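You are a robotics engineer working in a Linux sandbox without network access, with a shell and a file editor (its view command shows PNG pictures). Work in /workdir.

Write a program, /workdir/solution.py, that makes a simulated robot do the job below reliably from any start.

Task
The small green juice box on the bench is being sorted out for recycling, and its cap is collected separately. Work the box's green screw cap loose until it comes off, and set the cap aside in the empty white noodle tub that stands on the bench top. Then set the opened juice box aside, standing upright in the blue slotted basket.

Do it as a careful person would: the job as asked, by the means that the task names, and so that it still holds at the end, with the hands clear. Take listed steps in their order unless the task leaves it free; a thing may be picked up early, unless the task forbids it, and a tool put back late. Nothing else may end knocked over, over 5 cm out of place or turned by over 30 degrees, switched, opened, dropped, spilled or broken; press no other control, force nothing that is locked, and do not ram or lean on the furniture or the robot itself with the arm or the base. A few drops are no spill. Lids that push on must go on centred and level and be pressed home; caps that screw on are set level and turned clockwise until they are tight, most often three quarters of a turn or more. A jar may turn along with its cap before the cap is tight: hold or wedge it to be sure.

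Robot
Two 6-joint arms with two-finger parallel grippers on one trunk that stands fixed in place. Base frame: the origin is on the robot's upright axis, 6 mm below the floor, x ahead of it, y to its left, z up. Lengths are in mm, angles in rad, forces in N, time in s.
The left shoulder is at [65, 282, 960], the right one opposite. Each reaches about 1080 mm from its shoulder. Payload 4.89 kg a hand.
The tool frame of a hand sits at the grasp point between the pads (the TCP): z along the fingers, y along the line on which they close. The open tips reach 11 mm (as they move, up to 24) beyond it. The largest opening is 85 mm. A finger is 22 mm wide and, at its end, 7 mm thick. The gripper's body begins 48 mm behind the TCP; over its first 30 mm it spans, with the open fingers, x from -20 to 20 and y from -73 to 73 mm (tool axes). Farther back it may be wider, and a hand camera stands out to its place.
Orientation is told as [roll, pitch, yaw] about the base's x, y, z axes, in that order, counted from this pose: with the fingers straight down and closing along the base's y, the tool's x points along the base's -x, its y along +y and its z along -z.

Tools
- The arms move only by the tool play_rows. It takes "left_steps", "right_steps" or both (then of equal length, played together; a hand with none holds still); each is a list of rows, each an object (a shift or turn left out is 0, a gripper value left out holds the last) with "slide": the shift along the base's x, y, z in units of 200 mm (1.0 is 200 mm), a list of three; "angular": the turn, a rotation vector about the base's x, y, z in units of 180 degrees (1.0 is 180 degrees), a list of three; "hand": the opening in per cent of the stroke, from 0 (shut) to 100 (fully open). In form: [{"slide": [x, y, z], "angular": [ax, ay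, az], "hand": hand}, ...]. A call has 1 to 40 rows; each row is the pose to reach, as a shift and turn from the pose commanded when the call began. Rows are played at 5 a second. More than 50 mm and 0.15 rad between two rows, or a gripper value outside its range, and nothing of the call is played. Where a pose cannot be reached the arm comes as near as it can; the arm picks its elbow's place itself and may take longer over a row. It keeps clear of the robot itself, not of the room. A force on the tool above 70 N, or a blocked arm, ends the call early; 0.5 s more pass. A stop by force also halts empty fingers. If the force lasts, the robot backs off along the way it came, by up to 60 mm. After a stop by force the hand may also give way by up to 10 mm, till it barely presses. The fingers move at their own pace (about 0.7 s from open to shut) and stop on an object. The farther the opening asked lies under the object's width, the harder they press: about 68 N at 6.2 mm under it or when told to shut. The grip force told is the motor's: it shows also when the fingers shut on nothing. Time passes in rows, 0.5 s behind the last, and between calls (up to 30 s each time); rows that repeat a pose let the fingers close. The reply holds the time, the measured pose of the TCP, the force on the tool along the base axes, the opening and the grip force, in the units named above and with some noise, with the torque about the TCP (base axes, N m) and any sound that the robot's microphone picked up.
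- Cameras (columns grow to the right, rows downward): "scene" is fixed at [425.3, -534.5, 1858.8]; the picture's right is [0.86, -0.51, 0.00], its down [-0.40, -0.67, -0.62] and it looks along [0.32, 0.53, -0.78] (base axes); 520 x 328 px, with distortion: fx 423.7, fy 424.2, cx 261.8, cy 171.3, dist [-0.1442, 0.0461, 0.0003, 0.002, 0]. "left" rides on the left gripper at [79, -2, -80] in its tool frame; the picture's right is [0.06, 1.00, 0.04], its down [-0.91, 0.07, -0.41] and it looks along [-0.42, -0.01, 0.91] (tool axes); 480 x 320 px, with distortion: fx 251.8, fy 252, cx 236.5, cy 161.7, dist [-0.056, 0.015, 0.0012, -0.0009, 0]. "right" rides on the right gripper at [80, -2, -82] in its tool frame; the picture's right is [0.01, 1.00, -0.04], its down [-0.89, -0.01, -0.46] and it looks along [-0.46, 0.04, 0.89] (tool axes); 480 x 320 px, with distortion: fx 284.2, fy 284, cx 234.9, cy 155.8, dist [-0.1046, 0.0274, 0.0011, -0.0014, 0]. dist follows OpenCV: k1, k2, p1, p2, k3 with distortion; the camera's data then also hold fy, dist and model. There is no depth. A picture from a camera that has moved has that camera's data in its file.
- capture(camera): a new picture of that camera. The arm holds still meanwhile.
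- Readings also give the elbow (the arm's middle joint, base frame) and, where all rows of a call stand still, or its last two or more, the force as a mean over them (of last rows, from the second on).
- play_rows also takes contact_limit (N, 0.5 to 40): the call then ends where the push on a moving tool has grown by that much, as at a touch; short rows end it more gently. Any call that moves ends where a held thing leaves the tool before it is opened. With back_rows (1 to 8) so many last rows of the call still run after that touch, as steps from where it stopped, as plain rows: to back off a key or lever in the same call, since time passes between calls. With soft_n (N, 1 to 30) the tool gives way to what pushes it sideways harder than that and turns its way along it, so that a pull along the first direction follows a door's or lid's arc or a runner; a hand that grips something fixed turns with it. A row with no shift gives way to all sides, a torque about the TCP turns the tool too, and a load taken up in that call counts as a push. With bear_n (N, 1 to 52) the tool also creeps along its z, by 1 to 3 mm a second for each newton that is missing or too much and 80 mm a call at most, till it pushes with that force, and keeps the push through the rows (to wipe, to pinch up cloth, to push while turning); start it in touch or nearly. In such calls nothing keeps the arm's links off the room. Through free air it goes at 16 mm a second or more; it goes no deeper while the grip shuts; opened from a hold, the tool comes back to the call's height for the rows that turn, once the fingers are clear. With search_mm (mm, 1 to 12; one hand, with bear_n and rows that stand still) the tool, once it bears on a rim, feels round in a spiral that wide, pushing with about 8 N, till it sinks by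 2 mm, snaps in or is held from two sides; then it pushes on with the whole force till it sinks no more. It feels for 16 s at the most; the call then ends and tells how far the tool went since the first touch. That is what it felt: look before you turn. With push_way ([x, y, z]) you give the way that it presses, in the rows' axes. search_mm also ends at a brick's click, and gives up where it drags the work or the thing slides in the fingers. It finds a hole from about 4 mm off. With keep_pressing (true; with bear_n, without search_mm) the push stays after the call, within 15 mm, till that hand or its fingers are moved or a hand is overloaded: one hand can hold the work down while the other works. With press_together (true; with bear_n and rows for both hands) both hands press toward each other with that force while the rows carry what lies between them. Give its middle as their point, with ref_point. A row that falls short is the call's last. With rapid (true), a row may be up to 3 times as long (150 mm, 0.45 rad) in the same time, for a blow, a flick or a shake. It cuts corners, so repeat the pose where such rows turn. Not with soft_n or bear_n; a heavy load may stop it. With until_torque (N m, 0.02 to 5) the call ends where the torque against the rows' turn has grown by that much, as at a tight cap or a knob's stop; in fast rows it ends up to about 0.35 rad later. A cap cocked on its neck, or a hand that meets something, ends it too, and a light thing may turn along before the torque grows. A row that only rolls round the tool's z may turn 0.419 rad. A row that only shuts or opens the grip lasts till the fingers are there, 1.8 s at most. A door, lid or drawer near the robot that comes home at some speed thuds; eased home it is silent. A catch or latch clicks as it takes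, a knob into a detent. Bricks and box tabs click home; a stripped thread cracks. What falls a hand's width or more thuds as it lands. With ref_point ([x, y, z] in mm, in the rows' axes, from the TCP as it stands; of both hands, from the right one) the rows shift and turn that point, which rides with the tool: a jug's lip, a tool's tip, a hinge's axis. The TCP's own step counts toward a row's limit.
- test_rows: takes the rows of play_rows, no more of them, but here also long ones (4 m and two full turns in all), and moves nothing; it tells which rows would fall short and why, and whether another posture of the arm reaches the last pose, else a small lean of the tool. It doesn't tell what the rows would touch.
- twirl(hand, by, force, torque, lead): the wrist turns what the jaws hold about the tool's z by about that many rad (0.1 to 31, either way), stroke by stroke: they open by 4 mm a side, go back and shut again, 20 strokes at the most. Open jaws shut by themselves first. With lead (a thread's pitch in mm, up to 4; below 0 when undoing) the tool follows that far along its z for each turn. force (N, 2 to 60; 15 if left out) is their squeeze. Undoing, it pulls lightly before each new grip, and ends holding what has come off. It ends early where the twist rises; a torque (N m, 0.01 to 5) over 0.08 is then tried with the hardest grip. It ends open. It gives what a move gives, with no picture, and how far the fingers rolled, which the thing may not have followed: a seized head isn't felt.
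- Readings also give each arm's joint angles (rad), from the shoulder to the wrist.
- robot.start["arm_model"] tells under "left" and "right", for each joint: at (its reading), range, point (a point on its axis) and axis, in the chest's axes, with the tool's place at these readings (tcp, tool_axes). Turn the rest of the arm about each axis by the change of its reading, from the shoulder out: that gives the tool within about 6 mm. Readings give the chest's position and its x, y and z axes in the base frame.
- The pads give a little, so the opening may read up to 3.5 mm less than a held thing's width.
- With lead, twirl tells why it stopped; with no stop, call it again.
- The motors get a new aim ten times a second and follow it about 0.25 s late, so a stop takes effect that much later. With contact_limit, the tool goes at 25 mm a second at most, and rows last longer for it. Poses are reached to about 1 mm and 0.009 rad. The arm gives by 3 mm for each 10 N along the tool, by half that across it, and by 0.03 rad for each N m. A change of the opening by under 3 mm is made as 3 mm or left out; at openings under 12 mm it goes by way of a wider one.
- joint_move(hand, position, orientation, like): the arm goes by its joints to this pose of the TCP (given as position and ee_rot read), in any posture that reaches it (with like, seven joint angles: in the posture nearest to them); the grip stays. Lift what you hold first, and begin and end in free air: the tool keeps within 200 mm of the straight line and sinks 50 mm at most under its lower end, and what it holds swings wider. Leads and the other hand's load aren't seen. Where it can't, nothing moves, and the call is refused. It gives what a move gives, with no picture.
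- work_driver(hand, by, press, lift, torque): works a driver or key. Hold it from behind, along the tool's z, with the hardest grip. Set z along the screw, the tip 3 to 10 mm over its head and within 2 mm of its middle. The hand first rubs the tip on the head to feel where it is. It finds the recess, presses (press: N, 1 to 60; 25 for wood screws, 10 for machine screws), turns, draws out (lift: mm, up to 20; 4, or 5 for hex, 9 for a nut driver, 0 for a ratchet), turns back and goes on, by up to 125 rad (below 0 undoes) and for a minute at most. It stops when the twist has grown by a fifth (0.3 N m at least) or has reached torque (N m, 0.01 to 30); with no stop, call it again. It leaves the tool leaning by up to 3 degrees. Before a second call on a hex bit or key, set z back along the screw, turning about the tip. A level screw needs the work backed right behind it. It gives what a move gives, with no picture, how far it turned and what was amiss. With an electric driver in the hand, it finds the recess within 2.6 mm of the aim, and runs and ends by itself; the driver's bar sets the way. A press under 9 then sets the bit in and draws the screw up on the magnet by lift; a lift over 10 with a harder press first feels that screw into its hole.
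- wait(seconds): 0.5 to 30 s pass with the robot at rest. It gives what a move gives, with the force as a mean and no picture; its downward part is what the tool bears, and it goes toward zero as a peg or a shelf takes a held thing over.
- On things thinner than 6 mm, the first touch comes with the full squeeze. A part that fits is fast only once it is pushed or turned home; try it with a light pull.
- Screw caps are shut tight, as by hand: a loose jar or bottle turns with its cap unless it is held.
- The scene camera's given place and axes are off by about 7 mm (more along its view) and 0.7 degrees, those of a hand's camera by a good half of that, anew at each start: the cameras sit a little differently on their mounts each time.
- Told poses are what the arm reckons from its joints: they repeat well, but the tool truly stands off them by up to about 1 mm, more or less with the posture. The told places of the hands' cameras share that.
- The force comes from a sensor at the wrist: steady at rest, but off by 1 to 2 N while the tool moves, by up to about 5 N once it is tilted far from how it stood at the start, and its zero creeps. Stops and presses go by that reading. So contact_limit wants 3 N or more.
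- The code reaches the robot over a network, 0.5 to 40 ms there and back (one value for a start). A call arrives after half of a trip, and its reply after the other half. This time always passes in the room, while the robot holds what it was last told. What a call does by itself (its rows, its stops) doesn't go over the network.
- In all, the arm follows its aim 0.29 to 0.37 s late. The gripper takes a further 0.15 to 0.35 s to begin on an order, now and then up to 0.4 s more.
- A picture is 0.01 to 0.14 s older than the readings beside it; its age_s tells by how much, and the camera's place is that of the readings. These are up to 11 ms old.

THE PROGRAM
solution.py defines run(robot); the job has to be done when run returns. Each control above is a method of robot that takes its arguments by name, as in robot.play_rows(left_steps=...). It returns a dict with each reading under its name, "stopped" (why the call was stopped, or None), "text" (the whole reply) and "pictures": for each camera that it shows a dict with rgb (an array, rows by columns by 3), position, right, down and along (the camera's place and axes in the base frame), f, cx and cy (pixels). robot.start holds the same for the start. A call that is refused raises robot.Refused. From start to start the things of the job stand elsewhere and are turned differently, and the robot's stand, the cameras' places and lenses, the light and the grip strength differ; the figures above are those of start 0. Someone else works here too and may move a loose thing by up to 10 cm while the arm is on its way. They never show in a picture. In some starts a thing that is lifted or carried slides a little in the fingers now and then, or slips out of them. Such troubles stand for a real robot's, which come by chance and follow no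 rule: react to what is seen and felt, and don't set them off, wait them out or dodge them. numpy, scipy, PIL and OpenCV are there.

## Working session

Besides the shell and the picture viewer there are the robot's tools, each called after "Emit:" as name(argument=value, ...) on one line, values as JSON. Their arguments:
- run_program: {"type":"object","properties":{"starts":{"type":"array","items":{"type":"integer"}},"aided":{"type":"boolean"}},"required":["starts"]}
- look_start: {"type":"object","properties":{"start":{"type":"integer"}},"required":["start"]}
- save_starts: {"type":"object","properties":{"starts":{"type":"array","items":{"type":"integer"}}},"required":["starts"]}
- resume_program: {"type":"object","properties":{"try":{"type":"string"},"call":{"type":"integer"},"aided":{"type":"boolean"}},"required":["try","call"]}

Start 0 reads:
time_s: 0.0
left_position: [661.0, 305.6, 1084.5]
left_ee_rot: [0.0, 0.0, 0.0]
left_wrist_force: [0.0, 0.0, 0.0]
left_moment: [0.0, 0.0, 0.0]
left_finger_gap: 85.2
left_grip_force: 0.0
left_joint angles: [-0.033, 0.255, 0.0, 1.429, 1.686, 1.571, -0.033]
left_elbow: [168.0, 417.0, 1371.1]
right_position: [662.3, -254.4, 1019.1]
right_ee_rot: [0.0, 0.0, 0.0]
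right_wrist_force: [0.0, 0.0, 0.0]
right_moment: [0.0, 0.0, 0.0]
right_finger_gap: 85.2
right_grip_force: 0.1
right_joint angles: [0.052, 0.316, 0.0, 1.52, 1.836, 1.571, 0.052]
right_elbow: [190.8, -405.9, 1364.2]
chest position: [-0.1, -0.1, 960.0]
chest axes: [[1.0, -0.0001, 0.0], [0.0001, 1.0, 0.0], [0.0, 0.0, 1.0]]
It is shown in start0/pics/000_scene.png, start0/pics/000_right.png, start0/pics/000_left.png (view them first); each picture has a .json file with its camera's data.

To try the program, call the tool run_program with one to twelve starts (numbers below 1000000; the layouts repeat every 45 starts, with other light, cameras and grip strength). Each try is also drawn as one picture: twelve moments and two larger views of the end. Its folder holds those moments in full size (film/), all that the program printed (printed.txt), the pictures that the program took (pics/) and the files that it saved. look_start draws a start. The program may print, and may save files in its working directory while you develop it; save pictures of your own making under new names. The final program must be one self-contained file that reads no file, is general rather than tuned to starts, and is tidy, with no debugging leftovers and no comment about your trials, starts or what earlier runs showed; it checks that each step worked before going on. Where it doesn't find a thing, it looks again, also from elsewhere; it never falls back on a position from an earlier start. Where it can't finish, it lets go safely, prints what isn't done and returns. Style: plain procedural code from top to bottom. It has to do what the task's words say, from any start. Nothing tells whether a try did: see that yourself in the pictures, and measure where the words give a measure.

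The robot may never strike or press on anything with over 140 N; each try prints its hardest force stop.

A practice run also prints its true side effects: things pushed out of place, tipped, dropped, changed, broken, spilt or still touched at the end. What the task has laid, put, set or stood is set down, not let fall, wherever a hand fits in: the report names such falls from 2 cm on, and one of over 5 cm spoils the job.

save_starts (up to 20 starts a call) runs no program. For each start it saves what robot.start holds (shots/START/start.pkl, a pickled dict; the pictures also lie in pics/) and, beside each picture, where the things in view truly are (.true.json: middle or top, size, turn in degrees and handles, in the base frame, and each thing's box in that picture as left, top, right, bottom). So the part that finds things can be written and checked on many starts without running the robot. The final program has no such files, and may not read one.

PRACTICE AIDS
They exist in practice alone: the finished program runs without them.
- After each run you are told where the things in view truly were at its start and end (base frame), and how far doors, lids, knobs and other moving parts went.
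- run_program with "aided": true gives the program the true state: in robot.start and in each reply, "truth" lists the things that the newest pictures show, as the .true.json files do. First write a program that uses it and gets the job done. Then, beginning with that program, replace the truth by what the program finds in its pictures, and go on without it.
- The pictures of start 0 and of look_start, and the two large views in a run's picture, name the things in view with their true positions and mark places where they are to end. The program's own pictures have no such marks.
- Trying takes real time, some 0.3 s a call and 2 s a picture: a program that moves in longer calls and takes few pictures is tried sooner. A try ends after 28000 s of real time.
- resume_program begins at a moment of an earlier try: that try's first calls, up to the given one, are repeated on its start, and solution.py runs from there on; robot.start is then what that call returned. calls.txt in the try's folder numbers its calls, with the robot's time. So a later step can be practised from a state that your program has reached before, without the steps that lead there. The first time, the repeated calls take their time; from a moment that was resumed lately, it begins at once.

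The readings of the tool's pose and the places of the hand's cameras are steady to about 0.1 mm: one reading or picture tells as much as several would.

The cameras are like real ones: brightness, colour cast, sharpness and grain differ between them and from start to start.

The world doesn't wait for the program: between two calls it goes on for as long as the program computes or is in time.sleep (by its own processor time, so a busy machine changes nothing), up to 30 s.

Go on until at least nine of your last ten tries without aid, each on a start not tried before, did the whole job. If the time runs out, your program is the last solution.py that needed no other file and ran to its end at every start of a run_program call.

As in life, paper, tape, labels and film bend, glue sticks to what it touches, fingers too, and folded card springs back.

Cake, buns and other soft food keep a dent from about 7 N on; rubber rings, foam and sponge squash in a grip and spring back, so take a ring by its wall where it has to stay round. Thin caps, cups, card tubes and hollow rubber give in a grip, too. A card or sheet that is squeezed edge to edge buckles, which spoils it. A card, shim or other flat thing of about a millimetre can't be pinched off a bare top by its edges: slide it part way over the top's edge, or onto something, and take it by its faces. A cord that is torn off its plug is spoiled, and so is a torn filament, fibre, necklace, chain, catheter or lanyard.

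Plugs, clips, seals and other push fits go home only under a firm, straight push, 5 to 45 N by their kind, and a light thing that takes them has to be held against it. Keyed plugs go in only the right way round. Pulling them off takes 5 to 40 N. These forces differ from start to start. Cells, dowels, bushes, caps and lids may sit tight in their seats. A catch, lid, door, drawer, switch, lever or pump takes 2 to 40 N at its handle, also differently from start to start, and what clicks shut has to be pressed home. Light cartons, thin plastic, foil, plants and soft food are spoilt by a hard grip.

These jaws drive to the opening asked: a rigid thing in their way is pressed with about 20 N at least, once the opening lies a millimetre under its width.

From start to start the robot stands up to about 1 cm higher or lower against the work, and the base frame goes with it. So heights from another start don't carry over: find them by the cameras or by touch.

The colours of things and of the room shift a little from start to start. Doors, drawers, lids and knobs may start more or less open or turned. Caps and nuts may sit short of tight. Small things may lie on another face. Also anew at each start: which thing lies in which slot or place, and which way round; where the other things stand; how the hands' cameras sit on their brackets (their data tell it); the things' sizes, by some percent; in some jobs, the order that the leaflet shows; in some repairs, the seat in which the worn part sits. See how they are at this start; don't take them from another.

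```bash
cd /workdir; ls -laR . | head -50; cat start0/pics/*.json; nproc; free -g; python3 -c "import cv2, scipy, numpy; print(cv2.__version__, scipy.__version__, numpy.__version__)"; pip list 2>/dev/null
```

```text
.:
total 16
drwxr-xr-x  4 agent agent 4096 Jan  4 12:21 .
drwxr-xr-x 22 root  root  4096 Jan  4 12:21 ..
drwxr-xr-x  2 agent agent 4096 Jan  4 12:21 pics
drwxr-xr-x  3 agent agent 4096 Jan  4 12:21 start0

./pics:
total 8
drwxr-xr-x 2 agent agent 4096 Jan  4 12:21 .
drwxr-xr-x 4 agent agent 4096 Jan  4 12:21 ..

./start0:
total 12
drwxr-xr-x 3 agent agent 4096 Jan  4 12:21 .
drwxr-xr-x 4 agent agent 4096 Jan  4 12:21 ..
drwxr-xr-x 2 agent agent 4096 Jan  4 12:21 pics

./start0/pics:
total 652
drwxr-xr-x 2 agent agent   4096 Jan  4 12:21 .
drwxr-xr-x 3 agent agent   4096 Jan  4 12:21 ..
-rw-r--r-- 1 agent agent    275 Jan  1  1970 000_left.json
-rw-r--r-- 1 agent agent 198174 Jan  1  1970 000_left.png
-rw-r--r-- 1 agent agent    274 Jan  1  1970 000_right.json
-rw-r--r-- 1 agent agent 214377 Jan  1  1970 000_right.png
-rw-r--r-- 1 agent agent    274 Jan  1  1970 000_scene.json
-rw-r--r-- 1 agent agent 228190 Jan  1  1970 000_scene.png
{"position": [583.3, 303.8, 1163.6], "right": [-0.0585, 0.9976, -0.0358], "down": [0.9077, 0.0681, 0.4141], "along": [0.4155, -0.0082, -0.9095], "f": 251.8, "cx": 236.5, "cy": 161.7, "fy": 252.0, "dist": [-0.056, 0.015, 0.0012, -0.0009, 0], "model": "radial", "age_s": 0.093}{"position": [582.6, -254.7, 1100.4], "right": [-0.011, 0.9991, 0.0406], "down": [0.89, -0.0089, 0.4559], "along": [0.4558, 0.0412, -0.8891], "f": 284.2, "cx": 234.9, "cy": 155.8, "fy": 284.0, "dist": [-0.1046, 0.0274, 0.0011, -0.0014, 0], "model": "radial", "age_s": 0.091}{"position": [425.3, -534.5, 1858.8], "right": [0.8591, -0.5118, 0.0], "down": [-0.4006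, -0.6723, -0.6225], "along": [0.3186, 0.5348, -0.7826], "f": 423.7, "cx": 261.8, "cy": 171.3, "fy": 424.2, "dist": [-0.1442, 0.0461, 0.0003, 0.002, 0], "model": "radial", "age_s": 0.118}2
               total        used        free      shared  buff/cache   available
Mem:               3           0           3           0           0           3
Swap:              0           0           0
4.12.0 1.16.1 2.3.5
```

View /workdir/start0/pics/000_scene.png

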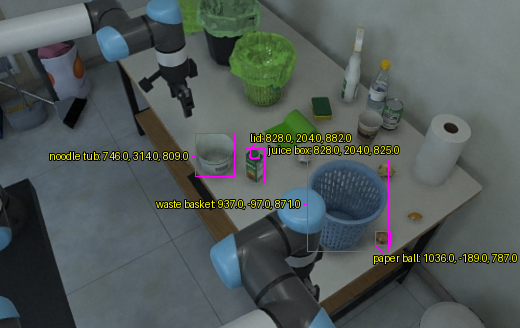

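View /workdir/start0/pics/000_right.png

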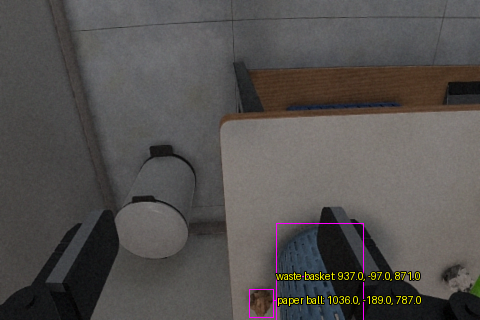

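View /workdir/start0/pics/000_left.png

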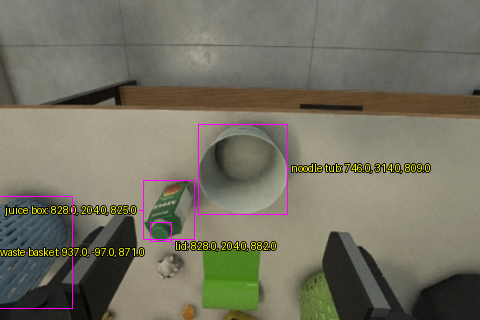

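Emit:
save_starts(starts=[0,1,2,3,4,5,6,7,8,9,10,11,12,13,14,15,16,17,18,19])

```text
shots/0: start.pkl, pics/000_scene.true.json, pics/000_right.true.json, pics/000_left.true.json
shots/1: start.pkl, pics/000_scene.true.json, pics/000_right.true.json, pics/000_left.true.json
shots/2: start.pkl, pics/000_scene.true.json, pics/000_right.true.json, pics/000_left.true.json
shots/3: start.pkl, pics/000_scene.true.json, pics/000_right.true.json, pics/000_left.true.json
shots/4: start.pkl, pics/000_scene.true.json, pics/000_right.true.json, pics/000_left.true.json
shots/5: start.pkl, pics/000_scene.true.json, pics/000_right.true.json, pics/000_left.true.json
shots/6: start.pkl, pics/000_scene.true.json, pics/000_right.true.json, pics/000_left.true.json
shots/7: start.pkl, pics/000_scene.true.json, pics/000_right.true.json, pics/000_left.true.json
shots/8: start.pkl, pics/000_scene.true.json, pics/000_right.true.json, pics/000_left.true.json
shots/9: start.pkl, pics/000_scene.true.json, pics/000_right.true.json, pics/000_left.true.json
shots/10: start.pkl, pics/000_scene.true.json, pics/000_right.true.json, pics/000_left.true.json
shots/11: start.pkl, pics/000_scene.true.json, pics/000_right.true.json, pics/000_left.true.json
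shots/12: start.pkl, pics/000_scene.true.json, pics/000_right.true.json, pics/000_left.true.json
shots/13: start.pkl, pics/000_scene.true.json, pics/000_right.true.json, pics/000_left.true.json
shots/14: start.pkl, pics/000_scene.true.json, pics/000_right.true.json, pics/000_left.true.json
shots/15: start.pkl, pics/000_scene.true.json, pics/000_right.true.json, pics/000_left.true.json
shots/16: start.pkl, pics/000_scene.true.json, pics/000_right.true.json, pics/000_left.true.json
shots/17: start.pkl, pics/000_scene.true.json, pics/000_right.true.json, pics/000_left.true.json
shots/18: start.pkl, pics/000_scene.true.json, pics/000_right.true.json, pics/000_left.true.json
shots/19: start.pkl, pics/000_scene.true.json, pics/000_right.true.json, pics/000_left.true.json
```

Emit:
look_start(start=1)

```text
time_s: 0.0
left_position: [645.5, 320.7, 1043.9]
left_ee_rot: [0.0, -0.002, 0.0]
left_wrist_force: [0.0, 0.0, 0.0]
left_moment: [0.0, 0.0, 0.0]
left_finger_gap: 85.0
left_grip_force: 0.0
left_joint angles: [-0.059, 0.229, 0.0, 1.569, 1.799, 1.571, -0.059]
left_elbow: [157.0, 418.9, 1373.9]
right_position: [665.7, -352.8, 1073.1]
right_ee_rot: [0.0, 0.0, 0.002]
right_wrist_force: [0.0, 0.0, 0.0]
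right_moment: [0.0, 0.0, 0.0]
right_finger_gap: 85.0
right_grip_force: 0.1
right_joint angles: [-0.11, 0.253, 0.0, 1.461, 1.716, 1.571, -0.112]
right_elbow: [166.9, -425.0, 1371.0]
chest position: [0.0, 0.2, 960.0]
chest axes: [[1.0, 0.0, 0.0], [0.0, 1.0, 0.0], [0.0, 0.0, 1.0]]
pictures: runs/002_start1/pics/000_scene.png, runs/002_start1/pics/000_right.png, runs/002_start1/pics/000_left.png
```

Emit:
save_starts(starts=[20,21,22,23,24,25,26,27,28,29,30,31,32,33,34])

```text
shots/20: start.pkl, pics/000_scene.true.json, pics/000_right.true.json, pics/000_left.true.json
shots/21: start.pkl, pics/000_scene.true.json, pics/000_right.true.json, pics/000_left.true.json
shots/22: start.pkl, pics/000_scene.true.json, pics/000_right.true.json, pics/000_left.true.json
shots/23: start.pkl, pics/000_scene.true.json, pics/000_right.true.json, pics/000_left.true.json
shots/24: start.pkl, pics/000_scene.true.json, pics/000_right.true.json, pics/000_left.true.json
shots/25: start.pkl, pics/000_scene.true.json, pics/000_right.true.json, pics/000_left.true.json
shots/26: start.pkl, pics/000_scene.true.json, pics/000_right.true.json, pics/000_left.true.json
shots/27: start.pkl, pics/000_scene.true.json, pics/000_right.true.json, pics/000_left.true.json
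shots/28: start.pkl, pics/000_scene.true.json, pics/000_right.true.json, pics/000_left.true.json
shots/29: start.pkl, pics/000_scene.true.json, pics/000_right.true.json, pics/000_left.true.json
shots/30: start.pkl, pics/000_scene.true.json, pics/000_right.true.json, pics/000_left.true.json
shots/31: start.pkl, pics/000_scene.true.json, pics/000_right.true.json, pics/000_left.true.json
shots/32: start.pkl, pics/000_scene.true.json, pics/000_right.true.json, pics/000_left.true.json
shots/33: start.pkl, pics/000_scene.true.json, pics/000_right.true.json, pics/000_left.true.json
shots/34: start.pkl, pics/000_scene.true.json, pics/000_right.true.json, pics/000_left.true.json
```

```bash
cd /workdir; cat shots/0/pics/000_scene.true.json; echo; ls shots/0/pics; python3 -c "
import pickle
d=pickle.load(open('shots/0/start.pkl','rb'))
for k,v in d.items():
    if k=='pictures':
        for c,p in v.items(): print(c,{a:(b.shape if hasattr(b,'shape') and a=='rgb' else b) for a,b in p.items()})
    else: print(k,repr(v))
"
```

```text
{"time_s": 0.0, "things": [{"name": "juice box", "centre": [828.0, 204.0, 825.0], "size": [48.0, 38.0, 118.0], "yaw": -68.0, "tilt": 0, "foot_top_z": [766.0, 884.0], "box": [245, 148, 264, 183]}, {"name": "noodle tub", "centre": [746.0, 314.0, 809.0], "size": [124.0, 121.0, 85.0], "yaw": -121.0, "tilt": 0, "foot_top_z": [766.0, 851.0], "box": [195, 133, 234, 176]}, {"name": "lid", "centre": [828.0, 204.0, 882.0], "size": [27.0, 27.0, 11.0], "yaw": -68.0, "tilt": 0, "foot_top_z": [876.0, 887.0], "box": [250, 149, 259, 158]}, {"name": "waste basket", "centre": [937.0, -97.0, 871.0], "size": [207.0, 207.0, 210.0], "yaw": 5.0, "tilt": 0, "foot_top_z": [766.0, 976.0], "box": [307, 159, 388, 251]}, {"name": "paper ball", "centre": [1036.0, -189.0, 787.0],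 "size": [48.0, 44.0, 41.0], "yaw": 9.0, "tilt": 0, "foot_top_z": [766.0, 807.0], "box": [375, 231, 390, 245]}]}
000_left.json
000_left.png
000_left.true.json
000_right.json
000_right.png
000_right.true.json
000_scene.json
000_scene.png
000_scene.true.json
stopped None
text 'time_s: 0.0\nleft_position: [661.0, 305.6, 1084.5]\nleft_ee_rot: [0.0, 0.0, 0.0]\nleft_wrist_force: [0.0, 0.0, 0.0]\nleft_moment: [0.0, 0.0, 0.0]\nleft_finger_gap: 85.2\nleft_grip_force: 0.0\nleft_joint angles: [-0.033, 0.255, 0.0, 1.429, 1.686, 1.571, -0.033]\nleft_elbow: [168.0, 417.0, 1371.1]\nright_position: [662.3, -254.4, 1019.1]\nright_ee_rot: [0.0, 0.0, 0.0]\nright_wrist_force: [0.0, 0.0, 0.0]\nright_moment: [0.0, 0.0, 0.0]\nright_finger_gap: 85.2\nright_grip_force: 0.1\nright_joint angles: [0.052, 0.316, 0.0, 1.52, 1.836, 1.571, 0.052]\nright_elbow: [190.8, -405.9, 1364.2]\nchest position: [-0.1, -0.1, 960.0]\nchest axes: [[1.0, -0.0001, 0.0], [0.0001, 1.0, 0.0], [0.0, 0.0, 1.0]]'
time_s 0.0
left_position [661.0, 305.6, 1084.5]
left_ee_rot [0.0, 0.0, 0.0]
left_wrist_force [0.0, 0.0, 0.0]
left_moment [0.0, 0.0, 0.0]
left_finger_gap 85.2
left_grip_force 0.0
left_joint angles [-0.033, 0.255, 0.0, 1.429, 1.686, 1.571, -0.033]
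left_elbow [168.0, 417.0, 1371.1]
right_position [662.3, -254.4, 1019.1]
right_ee_rot [0.0, 0.0, 0.0]
right_wrist_force [0.0, 0.0, 0.0]
right_moment [0.0, 0.0, 0.0]
right_finger_gap 85.2
right_grip_force 0.1
right_joint angles [0.052, 0.316, 0.0, 1.52, 1.836, 1.571, 0.052]
right_elbow [190.8, -405.9, 1364.2]
chest position [-0.1, -0.1, 960.0]
chest axes [[1.0, -0.0001, 0.0], [0.0001, 1.0, 0.0], [0.0, 0.0, 1.0]]
scene {'position': array([ 425.3, -534.5, 1858.8]), 'right': array([ 0.8591, -0.5118,  0.    ]), 'down': array([-0.4006, -0.6723, -0.6225]), 'along': array([ 0.3186,  0.5348, -0.7826]), 'f': 423.7, 'cx': 261.8, 'cy': 171.3, 'fy': 424.2, 'dist': array([-0.1442,  0.0461,  0.0003,  0.002 ,  0.    ]), 'model': 'radial', 'age_s': 0.118, 'rgb': (328, 520, 3)}
right {'position': array([ 582.6, -254.7, 1100.4]), 'right': array([-0.011 ,  0.9991,  0.0406]), 'down': array([ 0.89  , -0.0089,  0.4559]), 'along': array([ 0.4558,  0.0412, -0.8891]), 'f': 284.2, 'cx': 234.9, 'cy': 155.8, 'fy': 284.0, 'dist': array([-0.1046,  0.0274,  0.0011, -0.0014,  0.    ]), 'model': 'radial', 'age_s': 0.091, 'rgb': (320, 480, 3)}
left {'position': array([ 583.3,  303.8, 1163.6]), 'right': array([-0.0585,  0.9976, -0.0358]), 'down': array([0.9077, 0.0681, 0.4141]), 'along': array([ 0.4155, -0.0082, -0.9095]), 'f': 251.8, 'cx': 236.5, 'cy': 161.7, 'fy': 252.0, 'dist': array([-0.056 ,  0.015 ,  0.0012, -0.0009,  0.    ]), 'model': 'radial', 'age_s': 0.093, 'rgb': (320, 480, 3)}
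arm_model {'left': {'at': [-0.03281, 0.25552, 0.0, 1.42995, 1.68564, 1.57115, -0.03264], 'range': [[-2.96706, 2.96706], [-1.65806, 1.95477], [0.0, 0.0], [0.03491, 2.86234], [-1.15192, 4.76475], [-2.96706, 2.96706], [-3.05433, 3.05433]], 'point': [[60.0, 420.0, 0.0], [64.5, 282.1, 0.0], [64.5, 282.1, 0.0], [167.6, 416.5, 411.2], [556.8, 429.3, 366.3], [561.0, 302.4, 366.3], [660.9, 305.7, 266.3]], 'axis': [[0.0, 0.0, -1.0], [-0.0328, 0.9995, 0.0], [0.0, 0.0, 0.0], [-0.0328, 0.9995, 0.0], [0.0328, -0.9995, 0.0], [0.9995, 0.0328, 0.0001], [-0.0001, -0.0004, 1.0]], 'slides': [False, False, False, False, False, False, False], 'tcp': [660.9, 305.8, 124.3], 'tool_axes': [[-1.0, -0.0002, -0.0001], [-0.0002, 1.0, 0.0004], [0.0001, 0.0004, -1.0]]}, 'right': {'at': [0.05201, 0.31573, 0.0, 1.52036, 1.83609, 1.57062, 0.05219], 'range': [[-2.96706, 2.96706], [-1.65806, 1.95477], [0.0, 0.0], [0.03491, 2.86234], [-1.15192, 4.76475], [-2.96706, 2.96706], [-3.05433, 3.05433]], 'point': [[60.0, -420.0, 0.0], [52.8, -282.2, 0.0], [52.8, -282.2, 0.0], [191.4, -406.1, 404.0], [569.2, -386.5, 301.2], [562.6, -259.6, 301.2], [662.5, -254.4, 201.3]], 'axis': [[0.0, 0.0, 1.0], [-0.052, 0.9986, 0.0], [0.0, 0.0, 0.0], [-0.052, 0.9986, 0.0], [0.052, -0.9986, 0.0], [-0.9986, -0.052, -0.0001], [0.0001, 0.0002, -1.0]], 'slides': [False, False, False, False, False, False, False], 'tcp': [662.5, -254.4, 59.2], 'tool_axes': [[-1.0, 0.0001, -0.0001], [0.0001, 1.0, 0.0002], [0.0001, 0.0002, -1.0]]}}
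```

```bash
cd /workdir; mkdir -p dev view; cat > dev/common.py <<'E'
import pickle, json, numpy as np, cv2, glob, os
def load(s):
    d=pickle.load(open(f'/workdir/shots/{s}/start.pkl','rb'))
    T={}
    for c in ('scene','left','right'):
        for t in json.load(open(f'/workdir/shots/{s}/pics/000_{c}.true.json'))['things']:
            T.setdefault(t['name'],dict(t)); T[t['name']]['box_'+c]=t['box']
    return d,T
def starts():
    return sorted(int(os.path.basename(p)) for p in glob.glob('/workdir/shots/*'))
def sheet(ims,cols,path):
    h=max(i.shape[0] for i in ims); w=max(i.shape[1] for i in ims)
    rows=(len(ims)+cols-1)//cols
    S=np.zeros((rows*h,cols*w,3),np.uint8)
    for k,i in enumerate(ims):
        if i.ndim==2: i=np.dstack([i]*3)
        S[k//cols*h:k//cols*h+i.shape[0],k%cols*w:k%cols*w+i.shape[1]]=i
    cv2.imwrite(path,S[:,:,::-1])
E
cat > dev/a.py <<'E'
from common import *
ims=[]
for s in starts():
    d,T=load(s)
    print(s,d['pictures']['scene']['position'],d['left_position'],d['right_position'])
    for n,t in T.items(): print('    ',n,t['centre'],t['size'],t['yaw'],t['tilt'],t['foot_top_z'],[k[4:] for k in t if k.startswith('box_')])
    im=d['pictures']['scene']['rgb'].copy(); cv2.putText(im,str(s),(5,20),0,0.7,(255,255,0),2); ims.append(im)
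for k in range(0,len(ims),12): sheet(ims[k:k+12],3,f'/workdir/view/sc{k//12}.png')
E
cd dev; python3 a.py
```

```text
Traceback (most recent call last):
  File "/workdir/dev/a.py", line 4, in <module>
    d,T=load(s)
        ~~~~^^^
  File "/workdir/dev/common.py", line 7, in load
    T.setdefault(t['name'],dict(t)); T[t['name']]['box_'+c]=t['box']
                                                            ~^^^^^^^
KeyError: 'box'
```

View /workdir/view/sc0.png

```text
The path /workdir/view/sc0.png does not exist. Please provide a valid path.
```

```bash
cd /workdir/dev; sed -i "s/T\[t\['name'\]\]\['box_'+c\]=t\['box'\]/T[t['name']].update({'box_'+c:t['box']} if 'box' in t else {})/" common.py; python3 a.py
```

```text
0 [ 425.3 -534.5 1858.8] [661.0, 305.6, 1084.5] [662.3, -254.4, 1019.1]
     juice box [828.0, 204.0, 825.0] [48.0, 38.0, 118.0] -68.0 0 [766.0, 884.0] ['scene', 'left']
     noodle tub [746.0, 314.0, 809.0] [124.0, 121.0, 85.0] -121.0 0 [766.0, 851.0] ['scene', 'left']
     lid [828.0, 204.0, 882.0] [27.0, 27.0, 11.0] -68.0 0 [876.0, 887.0] ['scene', 'left']
     waste basket [937.0, -97.0, 871.0] [207.0, 207.0, 210.0] 5.0 0 [766.0, 976.0] ['scene', 'left', 'right']
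     paper ball [1036.0, -189.0, 787.0] [48.0, 44.0, 41.0] 9.0 0 [766.0, 807.0] ['scene', 'right']
1 [1011.7 -165.5 1768.2] [645.5, 320.7, 1043.9] [665.7, -352.8, 1073.1]
     juice box [771.0, 48.0, 822.0] [48.0, 38.0, 118.0] 123.0 0 [763.0, 881.0] ['scene', 'left', 'right']
     noodle tub [781.0, 409.0, 806.0] [124.0, 121.0, 85.0] -36.0 0 [763.0, 849.0] ['scene', 'left']Traceback (most recent call last):
  File "/workdir/dev/a.py", line 6, in <module>
    for n,t in T.items(): print('    ',n,t['centre'],t['size'],t['yaw'],t['tilt'],t['foot_top_z'],[k[4:] for k in t if k.startswith('box_')])
                                         ~^^^^^^^^^^
KeyError: 'centre'
```

View /workdir/view/sc0.png

```text
The path /workdir/view/sc0.png does not exist. Please provide a valid path.
```

```bash
cd /workdir/dev; cat ../shots/1/pics/*true.json; cat > common.py <<'E'
import pickle, json, numpy as np, cv2, glob, os
def load(s):
    d=pickle.load(open(f'/workdir/shots/{s}/start.pkl','rb'))
    T={}
    for c in ('scene','left','right'):
        for t in json.load(open(f'/workdir/shots/{s}/pics/000_{c}.true.json'))['things']:
            if 'centre' not in t: continue
            T.setdefault(t['name'],dict(t))
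            if 'box' in t: T[t['name']]['box_'+c]=t['box']
    return d,T
def starts():
    return sorted(int(os.path.basename(p)) for p in glob.glob('/workdir/shots/*'))
def sheet(ims,cols,path):
    h=max(i.shape[0] for i in ims); w=max(i.shape[1] for i in ims)
    rows=(len(ims)+cols-1)//cols
    S=np.zeros((rows*h,cols*w,3),np.uint8)
    for k,i in enumerate(ims):
        if i.ndim==2: i=np.dstack([i]*3)
        S[k//cols*h:k//cols*h+i.shape[0],k%cols*w:k%cols*w+i.shape[1]]=i
    cv2.imwrite(path,S[:,:,::-1])
E
python3 a.py
```

```text
{"time_s": 0.0, "things": [{"name": "juice box", "centre": [771.0, 48.0, 822.0], "size": [48.0, 38.0, 118.0], "yaw": 123.0, "tilt": 0, "foot_top_z": [763.0, 881.0], "box": [23, 164, 103, 238]}, {"name": "noodle tub", "centre": [781.0, 409.0, 806.0], "size": [124.0, 121.0, 85.0], "yaw": -36.0, "tilt": 0, "foot_top_z": [763.0, 849.0], "box": [277, 138, 371, 232]}, {"name": "blue waste basket", "top": [912.0, -129.0, 767.0], "size": [92.0, 92.0], "yaw": -1.0}, {"name": "lid", "centre": [771.0, 48.0, 879.0], "size": [27.0, 27.0, 11.0], "yaw": 123.0, "tilt": 0, "foot_top_z": [874.0, 885.0], "box": [26, 216, 54, 238]}, {"name": "waste basket", "centre": [912.0, -129.0, 869.0], "size": [207.0, 207.0, 210.0], "yaw": -1.0, "tilt": 0, "foot_top_z": [763.0, 974.0], "box": [-2, 220, 62, 322]}]}{"time_s": 0.0, "things": [{"name": "juice box", "centre": [771.0, 48.0, 822.0], "size": [48.0, 38.0, 118.0], "yaw": 123.0, "tilt": 0, "foot_top_z": [763.0, 881.0], "box": [457, 144, 488, 188]}, {"name": "noodle tub", "centre": [781.0, 409.0, 806.0], "size": [124.0, 121.0, 85.0], "yaw": -36.0, "tilt": 0, "foot_top_z": [763.0, 849.0]}, {"name": "blue waste basket", "top": [912.0, -129.0, 767.0], "size": [92.0, 92.0], "yaw": -1.0}, {"name": "lid", "centre": [771.0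, 48.0, 879.0], "size": [27.0, 27.0, 11.0], "yaw": 123.0, "tilt": 0, "foot_top_z": [874.0, 885.0]}, {"name": "waste basket", "centre": [912.0, -129.0, 869.0], "size": [207.0, 207.0, 210.0], "yaw": -1.0, "tilt": 0, "foot_top_z": [763.0, 974.0], "box": [315, 188, 487, 331]}]}{"time_s": 0.0, "things": [{"name": "juice box", "centre": [771.0, 48.0, 822.0], "size": [48.0, 38.0, 118.0], "yaw": 123.0, "tilt": 0, "foot_top_z": [763.0, 881.0], "box": [271, 161, 293, 196]}, {"name": "noodle tub", "centre": [781.0, 409.0, 806.0], "size": [124.0, 121.0, 85.0], "yaw": -36.0, "tilt": 0, "foot_top_z": [763.0, 849.0], "box": [374, 84, 427, 138]}, {"name": "blue waste basket", "top": [912.0, -129.0, 767.0], "size": [92.0, 92.0], "yaw": -1.0}, {"name": "lid", "centre": [771.0, 48.0, 879.0], "size": [27.0, 27.0, 11.0], "yaw": 123.0, "tilt": 0, "foot_top_z": [874.0, 885.0], "box": [277, 164, 289, 177]}, {"name": "waste basket", "centre": [912.0, -129.0, 869.0], "size": [207.0, 207.0, 210.0], "yaw": -1.0, "tilt": 0, "foot_top_z": [763.0, 974.0], "box": [193, 208, 303, 318]}]}0 [ 425.3 -534.5 1858.8] [661.0, 305.6, 1084.5] [662.3, -254.4, 1019.1]
     juice box [828.0, 204.0, 825.0] [48.0, 38.0, 118.0] -68.0 0 [766.0, 884.0] ['scene', 'left']
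     noodle tub [746.0, 314.0, 809.0] [124.0, 121.0, 85.0] -121.0 0 [766.0, 851.0] ['scene', 'left']
     lid [828.0, 204.0, 882.0] [27.0, 27.0, 11.0] -68.0 0 [876.0, 887.0] ['scene', 'left']
     waste basket [937.0, -97.0, 871.0] [207.0, 207.0, 210.0] 5.0 0 [766.0, 976.0] ['scene', 'left', 'right']
     paper ball [1036.0, -189.0, 787.0] [48.0, 44.0, 41.0] 9.0 0 [766.0, 807.0] ['scene', 'right']
1 [1011.7 -165.5 1768.2] [645.5, 320.7, 1043.9] [665.7, -352.8, 1073.1]
     juice box [771.0, 48.0, 822.0] [48.0, 38.0, 118.0] 123.0 0 [763.0, 881.0] ['scene', 'left', 'right']
     noodle tub [781.0, 409.0, 806.0] [124.0, 121.0, 85.0] -36.0 0 [763.0, 849.0] ['scene', 'left']
     lid [771.0, 48.0, 879.0] [27.0, 27.0, 11.0] 123.0 0 [874.0, 885.0] ['scene', 'left']
     waste basket [912.0, -129.0, 869.0] [207.0, 207.0, 210.0] -1.0 0 [763.0, 974.0] ['scene', 'left', 'right']
2 [ 778.9  657.6 1312.3] [631.5, 242.2, 1039.8] [612.3, -285.3, 1081.7]
     juice box [747.0, -23.0, 813.0] [48.0, 38.0, 118.0] -131.0 0 [754.0, 872.0] ['scene', 'left', 'right']
     noodle tub [860.0, 170.0, 797.0] [124.0, 121.0, 85.0] 81.0 0 [754.0, 840.0] ['scene', 'left', 'right']
     lid [747.0, -23.0, 870.0] [27.0, 27.0, 11.0] -131.0 0 [865.0, 876.0] ['scene', 'left', 'right']
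     waste basket [894.0, -217.0, 859.0] [207.0, 207.0, 210.0] 9.0 0 [754.0, 965.0] ['scene', 'left', 'right']
3 [   6.8  824.  1571. ] [620.7, 450.9, 1054.8] [583.5, -160.7, 1073.2]
     juice box [714.0, 206.0, 817.0] [48.0, 38.0, 118.0] -117.0 0 [758.0, 876.0] ['scene', 'left', 'right']
     noodle tub [740.0, 397.0, 800.0] [124.0, 121.0, 85.0] -4.0 0 [758.0, 843.0] ['scene', 'left']
     lid [714.0, 206.0, 874.0] [27.0, 27.0, 11.0] -117.0 0 [868.0, 879.0] ['scene', 'left']
     waste basket [957.0, -54.0, 863.0] [207.0, 207.0, 210.0] 3.0 0 [758.0, 968.0] ['scene', 'left', 'right']
4 [ 937.2  200.6 1703.2] [530.5, 364.2, 1097.5] [542.8, -140.1, 1058.3]
     juice box [840.0, 291.0, 819.0] [48.0, 38.0, 118.0] -1.0 0 [760.0, 878.0] ['scene', 'left', 'right']
     noodle tub [726.0, 274.0, 803.0] [124.0, 121.0, 85.0] -116.0 0 [760.0, 846.0] ['scene', 'left', 'right']
     lid [840.0, 291.0, 876.0] [27.0, 27.0, 11.0] -1.0 0 [871.0, 882.0] ['scene', 'left', 'right']
     waste basket [898.0, -46.0, 865.0] [207.0, 207.0, 210.0] -12.0 0 [760.0, 971.0] ['scene', 'left', 'right']
5 [ 916.   237.4 1811.1] [587.0, 275.3, 1097.5] [619.5, -185.5, 1038.4]
     juice box [855.0, 81.0, 812.0] [48.0, 38.0, 118.0] 84.0 0 [753.0, 871.0] ['scene', 'left', 'right']
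     noodle tub [799.0, 510.0, 796.0] [124.0, 121.0, 85.0] -159.0 0 [753.0, 838.0] ['scene', 'left']
     lid [855.0, 81.0, 869.0] [27.0, 27.0, 11.0] 84.0 0 [863.0, 874.0] ['scene', 'right']
     waste basket [956.0, -69.0, 858.0] [207.0, 207.0, 210.0] 13.0 0 [753.0, 963.0] ['scene', 'left', 'right']
6 [1264.  -590.6 1676.9] [502.6, 354.0, 1032.6] [546.0, -128.4, 1055.9]
     juice box [798.0, 283.0, 824.0] [48.0, 38.0, 118.0] -12.0 0 [765.0, 883.0] ['scene', 'left', 'right']
     noodle tub [851.0, 546.0, 808.0] [124.0, 121.0, 85.0] -165.0 0 [765.0, 851.0] ['scene', 'left']
     lid [798.0, 283.0, 881.0] [27.0, 27.0, 11.0] -12.0 0 [876.0, 887.0] ['scene', 'left']
     waste basket [934.0, 0.0, 871.0] [207.0, 207.0, 210.0] 0.0 0 [765.0, 976.0] ['scene', 'left', 'right']
7 [ 106.4  960.8 1300.1] [575.3, 294.4, 1070.1] [638.8, -252.6, 1091.6]
     juice box [828.0, 143.0, 818.0] [48.0, 38.0, 118.0] -106.0 0 [759.0, 877.0] ['scene', 'left', 'right']
     noodle tub [719.0, 298.0, 802.0] [124.0, 121.0, 85.0] 124.0 0 [759.0, 845.0] ['scene', 'left', 'right']
     lid [828.0, 143.0, 875.0] [27.0, 27.0, 11.0] -106.0 0 [870.0, 881.0] ['scene', 'left', 'right']
     waste basket [883.0, -109.0, 864.0] [207.0, 207.0, 210.0] -4.0 0 [759.0, 970.0] ['scene', 'left', 'right']
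8 [ 383.8 -582.2 1373. ] [540.1, 149.1, 1107.2] [662.9, -283.3, 1086.1]
     juice box [724.0, -61.0, 827.0] [48.0, 38.0, 118.0] -60.0 0 [768.0, 886.0] ['scene', 'left', 'right']
     noodle tub [792.0, 287.0, 810.0] [124.0, 121.0, 85.0] 63.0 0 [768.0, 853.0] ['scene', 'left']
     lid [724.0, -61.0, 884.0] [27.0, 27.0, 11.0] -60.0 0 [878.0, 889.0] ['scene', 'left', 'right']
     waste basket [879.0, -120.0, 873.0] [207.0, 207.0, 210.0] -7.0 0 [768.0, 978.0] ['scene', 'left', 'right']
     paper ball [977.0, -268.0, 786.0] [54.0, 50.0, 38.0] -41.0 0 [768.0, 805.0] ['scene', 'right']
9 [ 823.8 -498.8 1610. ] [544.5, 133.8, 1062.6] [515.5, -294.3, 1039.2]
     juice box [741.0, -65.0, 826.0] [48.0, 38.0, 118.0] -30.0 0 [767.0, 885.0] ['scene', 'left', 'right']
     noodle tub [847.0, 369.0, 809.0] [124.0, 121.0, 85.0] -76.0 0 [767.0, 852.0] ['scene', 'left']
     lid [741.0, -65.0, 883.0] [27.0, 27.0, 11.0] -30.0 0 [877.0, 888.0] ['scene', 'left', 'right']
     waste basket [868.0, -138.0, 872.0] [207.0, 207.0, 210.0] 1.0 0 [767.0, 977.0] ['scene', 'left', 'right']
10 [ 820.2  226.2 1778.9] [621.5, 361.7, 1040.6] [552.6, -91.8, 1100.5]
     juice box [835.0, 224.0, 816.0] [48.0, 38.0, 118.0] 99.0 0 [757.0, 875.0] ['scene', 'left', 'right']
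     noodle tub [782.0, 439.0, 800.0] [124.0, 121.0, 85.0] -47.0 0 [757.0, 842.0] ['scene', 'left', 'right']
     lid [835.0, 224.0, 873.0] [27.0, 27.0, 11.0] 99.0 0 [867.0, 878.0] ['scene', 'right']
     waste basket [912.0, -55.0, 862.0] [207.0, 207.0, 210.0] 2.0 0 [757.0, 967.0] ['scene', 'left', 'right']
11 [ 952.    71.7 1683.8] [537.3, 299.5, 1105.9] [626.0, -165.4, 1062.7]
     juice box [867.0, 292.0, 813.0] [48.0, 38.0, 118.0] 179.0 0 [754.0, 872.0] ['scene', 'left', 'right']
     noodle tub [711.0, 282.0, 797.0] [124.0, 121.0, 85.0] 97.0 0 [754.0, 840.0] ['scene', 'left', 'right']
     waste basket [864.0, -128.0, 860.0] [207.0, 207.0, 210.0] 16.0 0 [754.0, 965.0] ['scene', 'left', 'right']
     lid [867.0, 292.0, 870.0] [27.0, 27.0, 11.0] 179.0 0 [865.0, 876.0] ['scene', 'left']
12 [ 657.5  405.8 1759.6] [516.0, 219.0, 1101.6] [507.8, -236.4, 1009.5]
     juice box [747.0, 11.0, 812.0] [48.0, 38.0, 118.0] -162.0 0 [753.0, 871.0] ['scene', 'left', 'right']
     noodle tub [795.0, 423.0, 796.0] [124.0, 121.0, 85.0] 72.0 0 [753.0, 838.0] ['scene', 'left']
     lid [747.0, 11.0, 869.0] [27.0, 27.0, 11.0] -162.0 0 [863.0, 874.0] ['scene', 'right']
     waste basket [868.0, -95.0, 858.0] [207.0, 207.0, 210.0] -6.0 0 [753.0, 963.0] ['scene', 'left', 'right']
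13 [ 355.5  741.4 1732.2] [541.8, 143.3, 1087.5] [615.8, -265.6, 1112.7]
     juice box [1042.0, -98.0, 814.0] [48.0, 38.0, 118.0] -93.0 0 [755.0, 873.0] ['scene', 'left', 'right']
     noodle tub [742.0, 224.0, 798.0] [124.0, 121.0, 85.0] 20.0 0 [755.0, 841.0] ['scene', 'left', 'right']
     waste basket [897.0, -122.0, 861.0] [207.0, 207.0, 210.0] -3.0 0 [755.0, 966.0] ['scene', 'left', 'right']
14 [ 758.5  935.1 1526. ] [681.8, 411.0, 1032.4] [540.2, -149.5, 1013.1]
     juice box [823.0, 206.0, 811.0] [48.0, 38.0, 118.0] -143.0 0 [752.0, 870.0] ['scene', 'left', 'right']
     noodle tub [724.0, 580.0, 795.0] [124.0, 121.0, 85.0] -28.0 0 [752.0, 838.0] ['scene', 'left']
     lid [823.0, 206.0, 868.0] [27.0, 27.0, 11.0] -143.0 0 [863.0, 874.0] ['scene', 'left']Traceback (most recent call last):
  File "/workdir/dev/a.py", line 6, in <module>
    for n,t in T.items(): print('    ',n,t['centre'],t['size'],t['yaw'],t['tilt'],t['foot_top_z'],[k[4:] for k in t if k.startswith('box_')])
                                                     ~^^^^^^^^
KeyError: 'size'
```

View /workdir/view/sc0.png

```text
The path /workdir/view/sc0.png does not exist. Please provide a valid path.
```

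```bash
cd /workdir/dev; sed -i "s/if 'centre' not in t: continue/if 'centre' not in t or 'size' not in t: continue/" common.py; cat > a.py <<'E'
from common import *
ims=[]
for s in starts():
    d,T=load(s)
    if s>=13: print(s,d['pictures']['scene']['position'],' | '.join(f"{n[:6]} {t['centre']} {t['yaw']} {t.get('tilt')}" for n,t in T.items() if n not in('lid','paper ball')), T.get('juice box',{}).get('size'))
    im=d['pictures']['scene']['rgb'].copy(); cv2.putText(im,str(s),(5,20),0,0.7,(255,255,0),2); ims.append(im)
for k in range(0,len(ims),12): sheet(ims[k:k+12],3,f'/workdir/view/sc{k//12}.png')
E
python3 a.py; cat ../shots/14/pics/000_scene.true.json
```

```text
13 [ 355.5  741.4 1732.2] juice  [1042.0, -98.0, 814.0] -93.0 0 | noodle [742.0, 224.0, 798.0] 20.0 0 | waste  [897.0, -122.0, 861.0] -3.0 0 [48.0, 38.0, 118.0]
14 [ 758.5  935.1 1526. ] juice  [823.0, 206.0, 811.0] -143.0 0 | noodle [724.0, 580.0, 795.0] -28.0 0 | waste  [962.0, 588.0, 858.0] 4.0 0 | orange [961.0, 588.0, 833.0] 74.0 3 | wad of [963.0, 588.0, 792.0] 89.0 1 | bin ba [999.0, 370.0, 771.0] -86.0 3 [48.0, 38.0, 118.0]
15 [ 894.2  -15.3 1755.1] juice  [689.0, 141.0, 811.0] 5.0 0 | noodle [839.0, 394.0, 795.0] -68.0 0 | waste  [886.0, -151.0, 857.0] 10.0 0 [48.0, 38.0, 118.0]
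16 [ 911.7  -39.8 1735.3] juice  [867.0, 162.0, 823.0] 44.0 0 | noodle [690.0, 355.0, 807.0] 88.0 0 | waste  [881.0, 14.0, 869.0] 14.0 0 [48.0, 38.0, 118.0]
17 [ 820.5  -50.9 1724.7] juice  [833.0, 59.0, 824.0] 137.0 0 | noodle [849.0, 190.0, 808.0] 34.0 0 | waste  [847.0, -149.0, 870.0] 2.0 0 [48.0, 38.0, 118.0]
18 [1013.   305.5 1860.6] juice  [1024.0, 213.0, 823.0] -155.0 0 | noodle [765.0, 599.0, 806.0] 49.0 0 | waste  [869.0, 20.0, 869.0] 11.0 0 [48.0, 38.0, 118.0]
19 [ 808.5  173.9 1817.7] juice  [697.0, 213.0, 818.0] 39.0 0 | noodle [855.0, 479.0, 802.0] -90.0 0 | waste  [865.0, -110.0, 864.0] -16.0 0 [48.0, 38.0, 118.0]
20 [ 526.5 1002.6 1509.8] juice  [735.0, 165.0, 816.0] -152.0 0 | noodle [731.0, 268.0, 800.0] 76.0 0 | waste  [861.0, -6.0, 863.0] 0.0 0 | bin ba [1013.0, 375.0, 776.0] -88.0 3 [48.0, 38.0, 118.0]
21 [ 170.2  872.  1098.6] juice  [825.0, 249.0, 826.0] -101.0 0 | noodle [760.0, 539.0, 810.0] 77.0 0 | waste  [891.0, -32.0, 872.0] -4.0 0 | orange [998.0, 584.0, 848.0] 73.0 3 [48.0, 38.0, 118.0]
22 [1027.7  151.5 1742.5] juice  [715.0, 242.0, 826.0] 40.0 0 | noodle [703.0, 533.0, 810.0] -144.0 0 | waste  [930.0, -6.0, 872.0] 21.0 0 | orange [1008.0, 586.0, 847.0] 75.0 3 [48.0, 38.0, 118.0]
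23 [ 561.8 -395.9 1625.1] juice  [931.0, 88.0, 822.0] -67.0 0 | noodle [750.0, 295.0, 806.0] 65.0 0 | waste  [947.0, -66.0, 868.0] 16.0 0 [48.0, 38.0, 118.0]
24 [ 939.2  196.2 1808.4] juice  [815.0, 294.0, 823.0] 0.0 0 | noodle [829.0, 420.0, 806.0] -123.0 0 [48.0, 38.0, 118.0]
25 [ 826.1  117.9 1766.8] juice  [810.0, 287.0, 815.0] -167.0 0 | noodle [770.0, 428.0, 798.0] -36.0 0 | waste  [910.0, -85.0, 861.0] 18.0 0 [48.0, 38.0, 118.0]
26 [ 922.9   17.7 1764.2] juice  [825.0, 0.0, 828.0] -11.0 0 | noodle [860.0, 231.0, 811.0] -124.0 0 [48.0, 38.0, 118.0]
27 [1061.9  243.9 2051.9] juice  [820.0, 70.0, 819.0] 75.0 0 | noodle [815.0, 210.0, 803.0] 108.0 0 | waste  [910.0, -134.0, 865.0] 4.0 0 [48.0, 38.0, 118.0]
28 [1039.1 -577.7 1409.4] juice  [857.0, 106.0, 814.0] -28.0 0 | noodle [758.0, 296.0, 798.0] -80.0 0 [48.0, 38.0, 118.0]
29 [ 890.2  -53.5 1844.9] juice  [790.0, -93.0, 826.0] 82.0 0 | noodle [823.0, 425.0, 809.0] -88.0 0 | waste  [927.0, -146.0, 872.0] -1.0 0 [48.0, 38.0, 118.0]
30 [ 832.  -546.2 1517.2] juice  [912.0, 140.0, 822.0] -36.0 0 | noodle [804.0, 255.0, 806.0] -10.0 0 [48.0, 38.0, 118.0]
31 [ 576.3 -360.9 1616.3] juice  [747.0, 130.0, 824.0] -58.0 0 | noodle [788.0, 298.0, 808.0] 170.0 0 [48.0, 38.0, 118.0]
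32 [1025.4  259.8 1690.5] juice  [756.0, 43.0, 810.0] 81.0 0 | noodle [832.0, 326.0, 794.0] -127.0 0 | waste  [930.0, -135.0, 856.0] -5.0 0 [48.0, 38.0, 118.0]
33 [ 671.3 -401.3 1529.7] juice  [729.0, 216.0, 815.0] -55.0 0 | noodle [763.0, 429.0, 799.0] -46.0 0 [48.0, 38.0, 118.0]
34 [ 936.9  812.2 1414.6] juice  [732.0, -155.0, 811.0] -160.0 0 | noodle [898.0, 394.0, 795.0] -101.0 0 | waste  [895.0, -164.0, 858.0] 6.0 0 [48.0, 38.0, 118.0]
{"time_s": 0.0, "things": [{"name": "juice box", "centre": [823.0, 206.0, 811.0], "size": [48.0, 38.0, 118.0], "yaw": -143.0, "tilt": 0, "foot_top_z": [752.0, 870.0], "box": [230, 135, 247, 167]}, {"name": "noodle tub", "centre": [724.0, 580.0, 795.0], "size": [124.0, 121.0, 85.0], "yaw": -28.0, "tilt": 0, "foot_top_z": [752.0, 838.0], "box": [250, 223, 298, 276]}, {"name": "blue waste basket", "top": [879.0, -48.0, 756.0], "size": [92.0, 92.0], "yaw": -1.0}, {"name": "lid", "centre": [823.0, 206.0, 868.0], "size": [27.0, 27.0, 11.0], "yaw": -143.0, "tilt": 0, "foot_top_z": [863.0, 874.0], "box": [233, 135, 241, 142]}, {"name": "green basket's bag", "centre": [961.0, 589.0, 891.0], "corners": [[979.0, 727.0, 913.0], [846.0, 616.0, 930.0], [946.0, 460.0, 928.0], [1073.0, 580.0, 938.0]], "top_z": 980.0, "box": [119, 180, 228, 299]}, {"name": "green basket's bag drawstring", "centre": [968.0, 595.0, 894.0], "corners": [[981.0, 719.0, 889.0], [865.0, 601.0, 916.0], [948.0, 464.0, 883.0], [1068.0, 590.0, 883.0]], "top_z": 925.0, "box": [130, 198, 217, 297]}, {"name": "waste basket", "centre": [962.0, 588.0, 858.0], "size": [207.0, 207.0, 210.0], "yaw": 4.0, "tilt": 0, "foot_top_z": [752.0, 963.0], "box": [123, 188, 217, 288]}, {"name": "waste basket", "centre": [879.0, -48.0, 858.0], "size": [207.0, 207.0, 210.0], "yaw": -1.0, "tilt": 0, "foot_top_z":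 [752.0, 963.0], "box": [195, 62, 250, 129]}, {"name": "orange peel", "centre": [961.0, 588.0, 833.0], "size": [62.0, 36.0, 13.0], "yaw": 74.0, "tilt": 3, "foot_top_z": [824.0, 841.0], "box": [175, 240, 189, 261]}, {"name": "paper ball", "centre": [924.0, 256.0, 776.0], "size": [53.0, 48.0, 47.0], "yaw": -107.0, "tilt": 0, "foot_top_z": [752.0, 799.0], "box": [204, 162, 217, 178]}, {"name": "outer folded bag strip", "centre": [979.0, 369.0, 764.0], "corners": [[1027.0, 432.0, 764.0], [869.0, 421.0, 753.0], [877.0, 301.0, 753.0], [1035.0, 313.0, 764.0]], "top_z": 791.0, "own_corners": [[869.0, 421.0, 753.0], [877.0, 301.0, 753.0], [984.0, 309.0, 753.0], [975.0, 428.0, 753.0]], "lies_open": 0.37, "box": [175, 178, 225, 216]}, {"name": "wad of stained kitchen paper", "centre": [963.0, 588.0, 792.0], "size": [90.0, 90.0, 70.0], "yaw": 89.0, "tilt": 1, "foot_top_z": [757.0, 828.0], "box": [168, 239, 199, 273]}, {"name": "bin bag roll", "centre": [999.0, 370.0, 771.0], "size": [122.0, 36.0, 36.0], "yaw": -86.0, "tilt": 3, "foot_top_z": [753.0, 790.0], "box": [176, 178, 192, 215]}, {"name": "inner folded bag strip", "centre": [998.0, 370.0, 769.0], "corners": [[1023.0, 432.0, 762.0], [963.0, 427.0, 764.0], [972.0, 308.0, 764.0], [1032.0, 312.0, 762.0]], "top_z": 791.0, "own_corners": [[976.0, 428.0, 753.0], [985.0, 309.0, 753.0], [1006.0, 310.0, 754.0], [997.0, 430.0, 754.0]], "lies_open": 0.15, "box": [175, 179, 195, 216]}]}
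```

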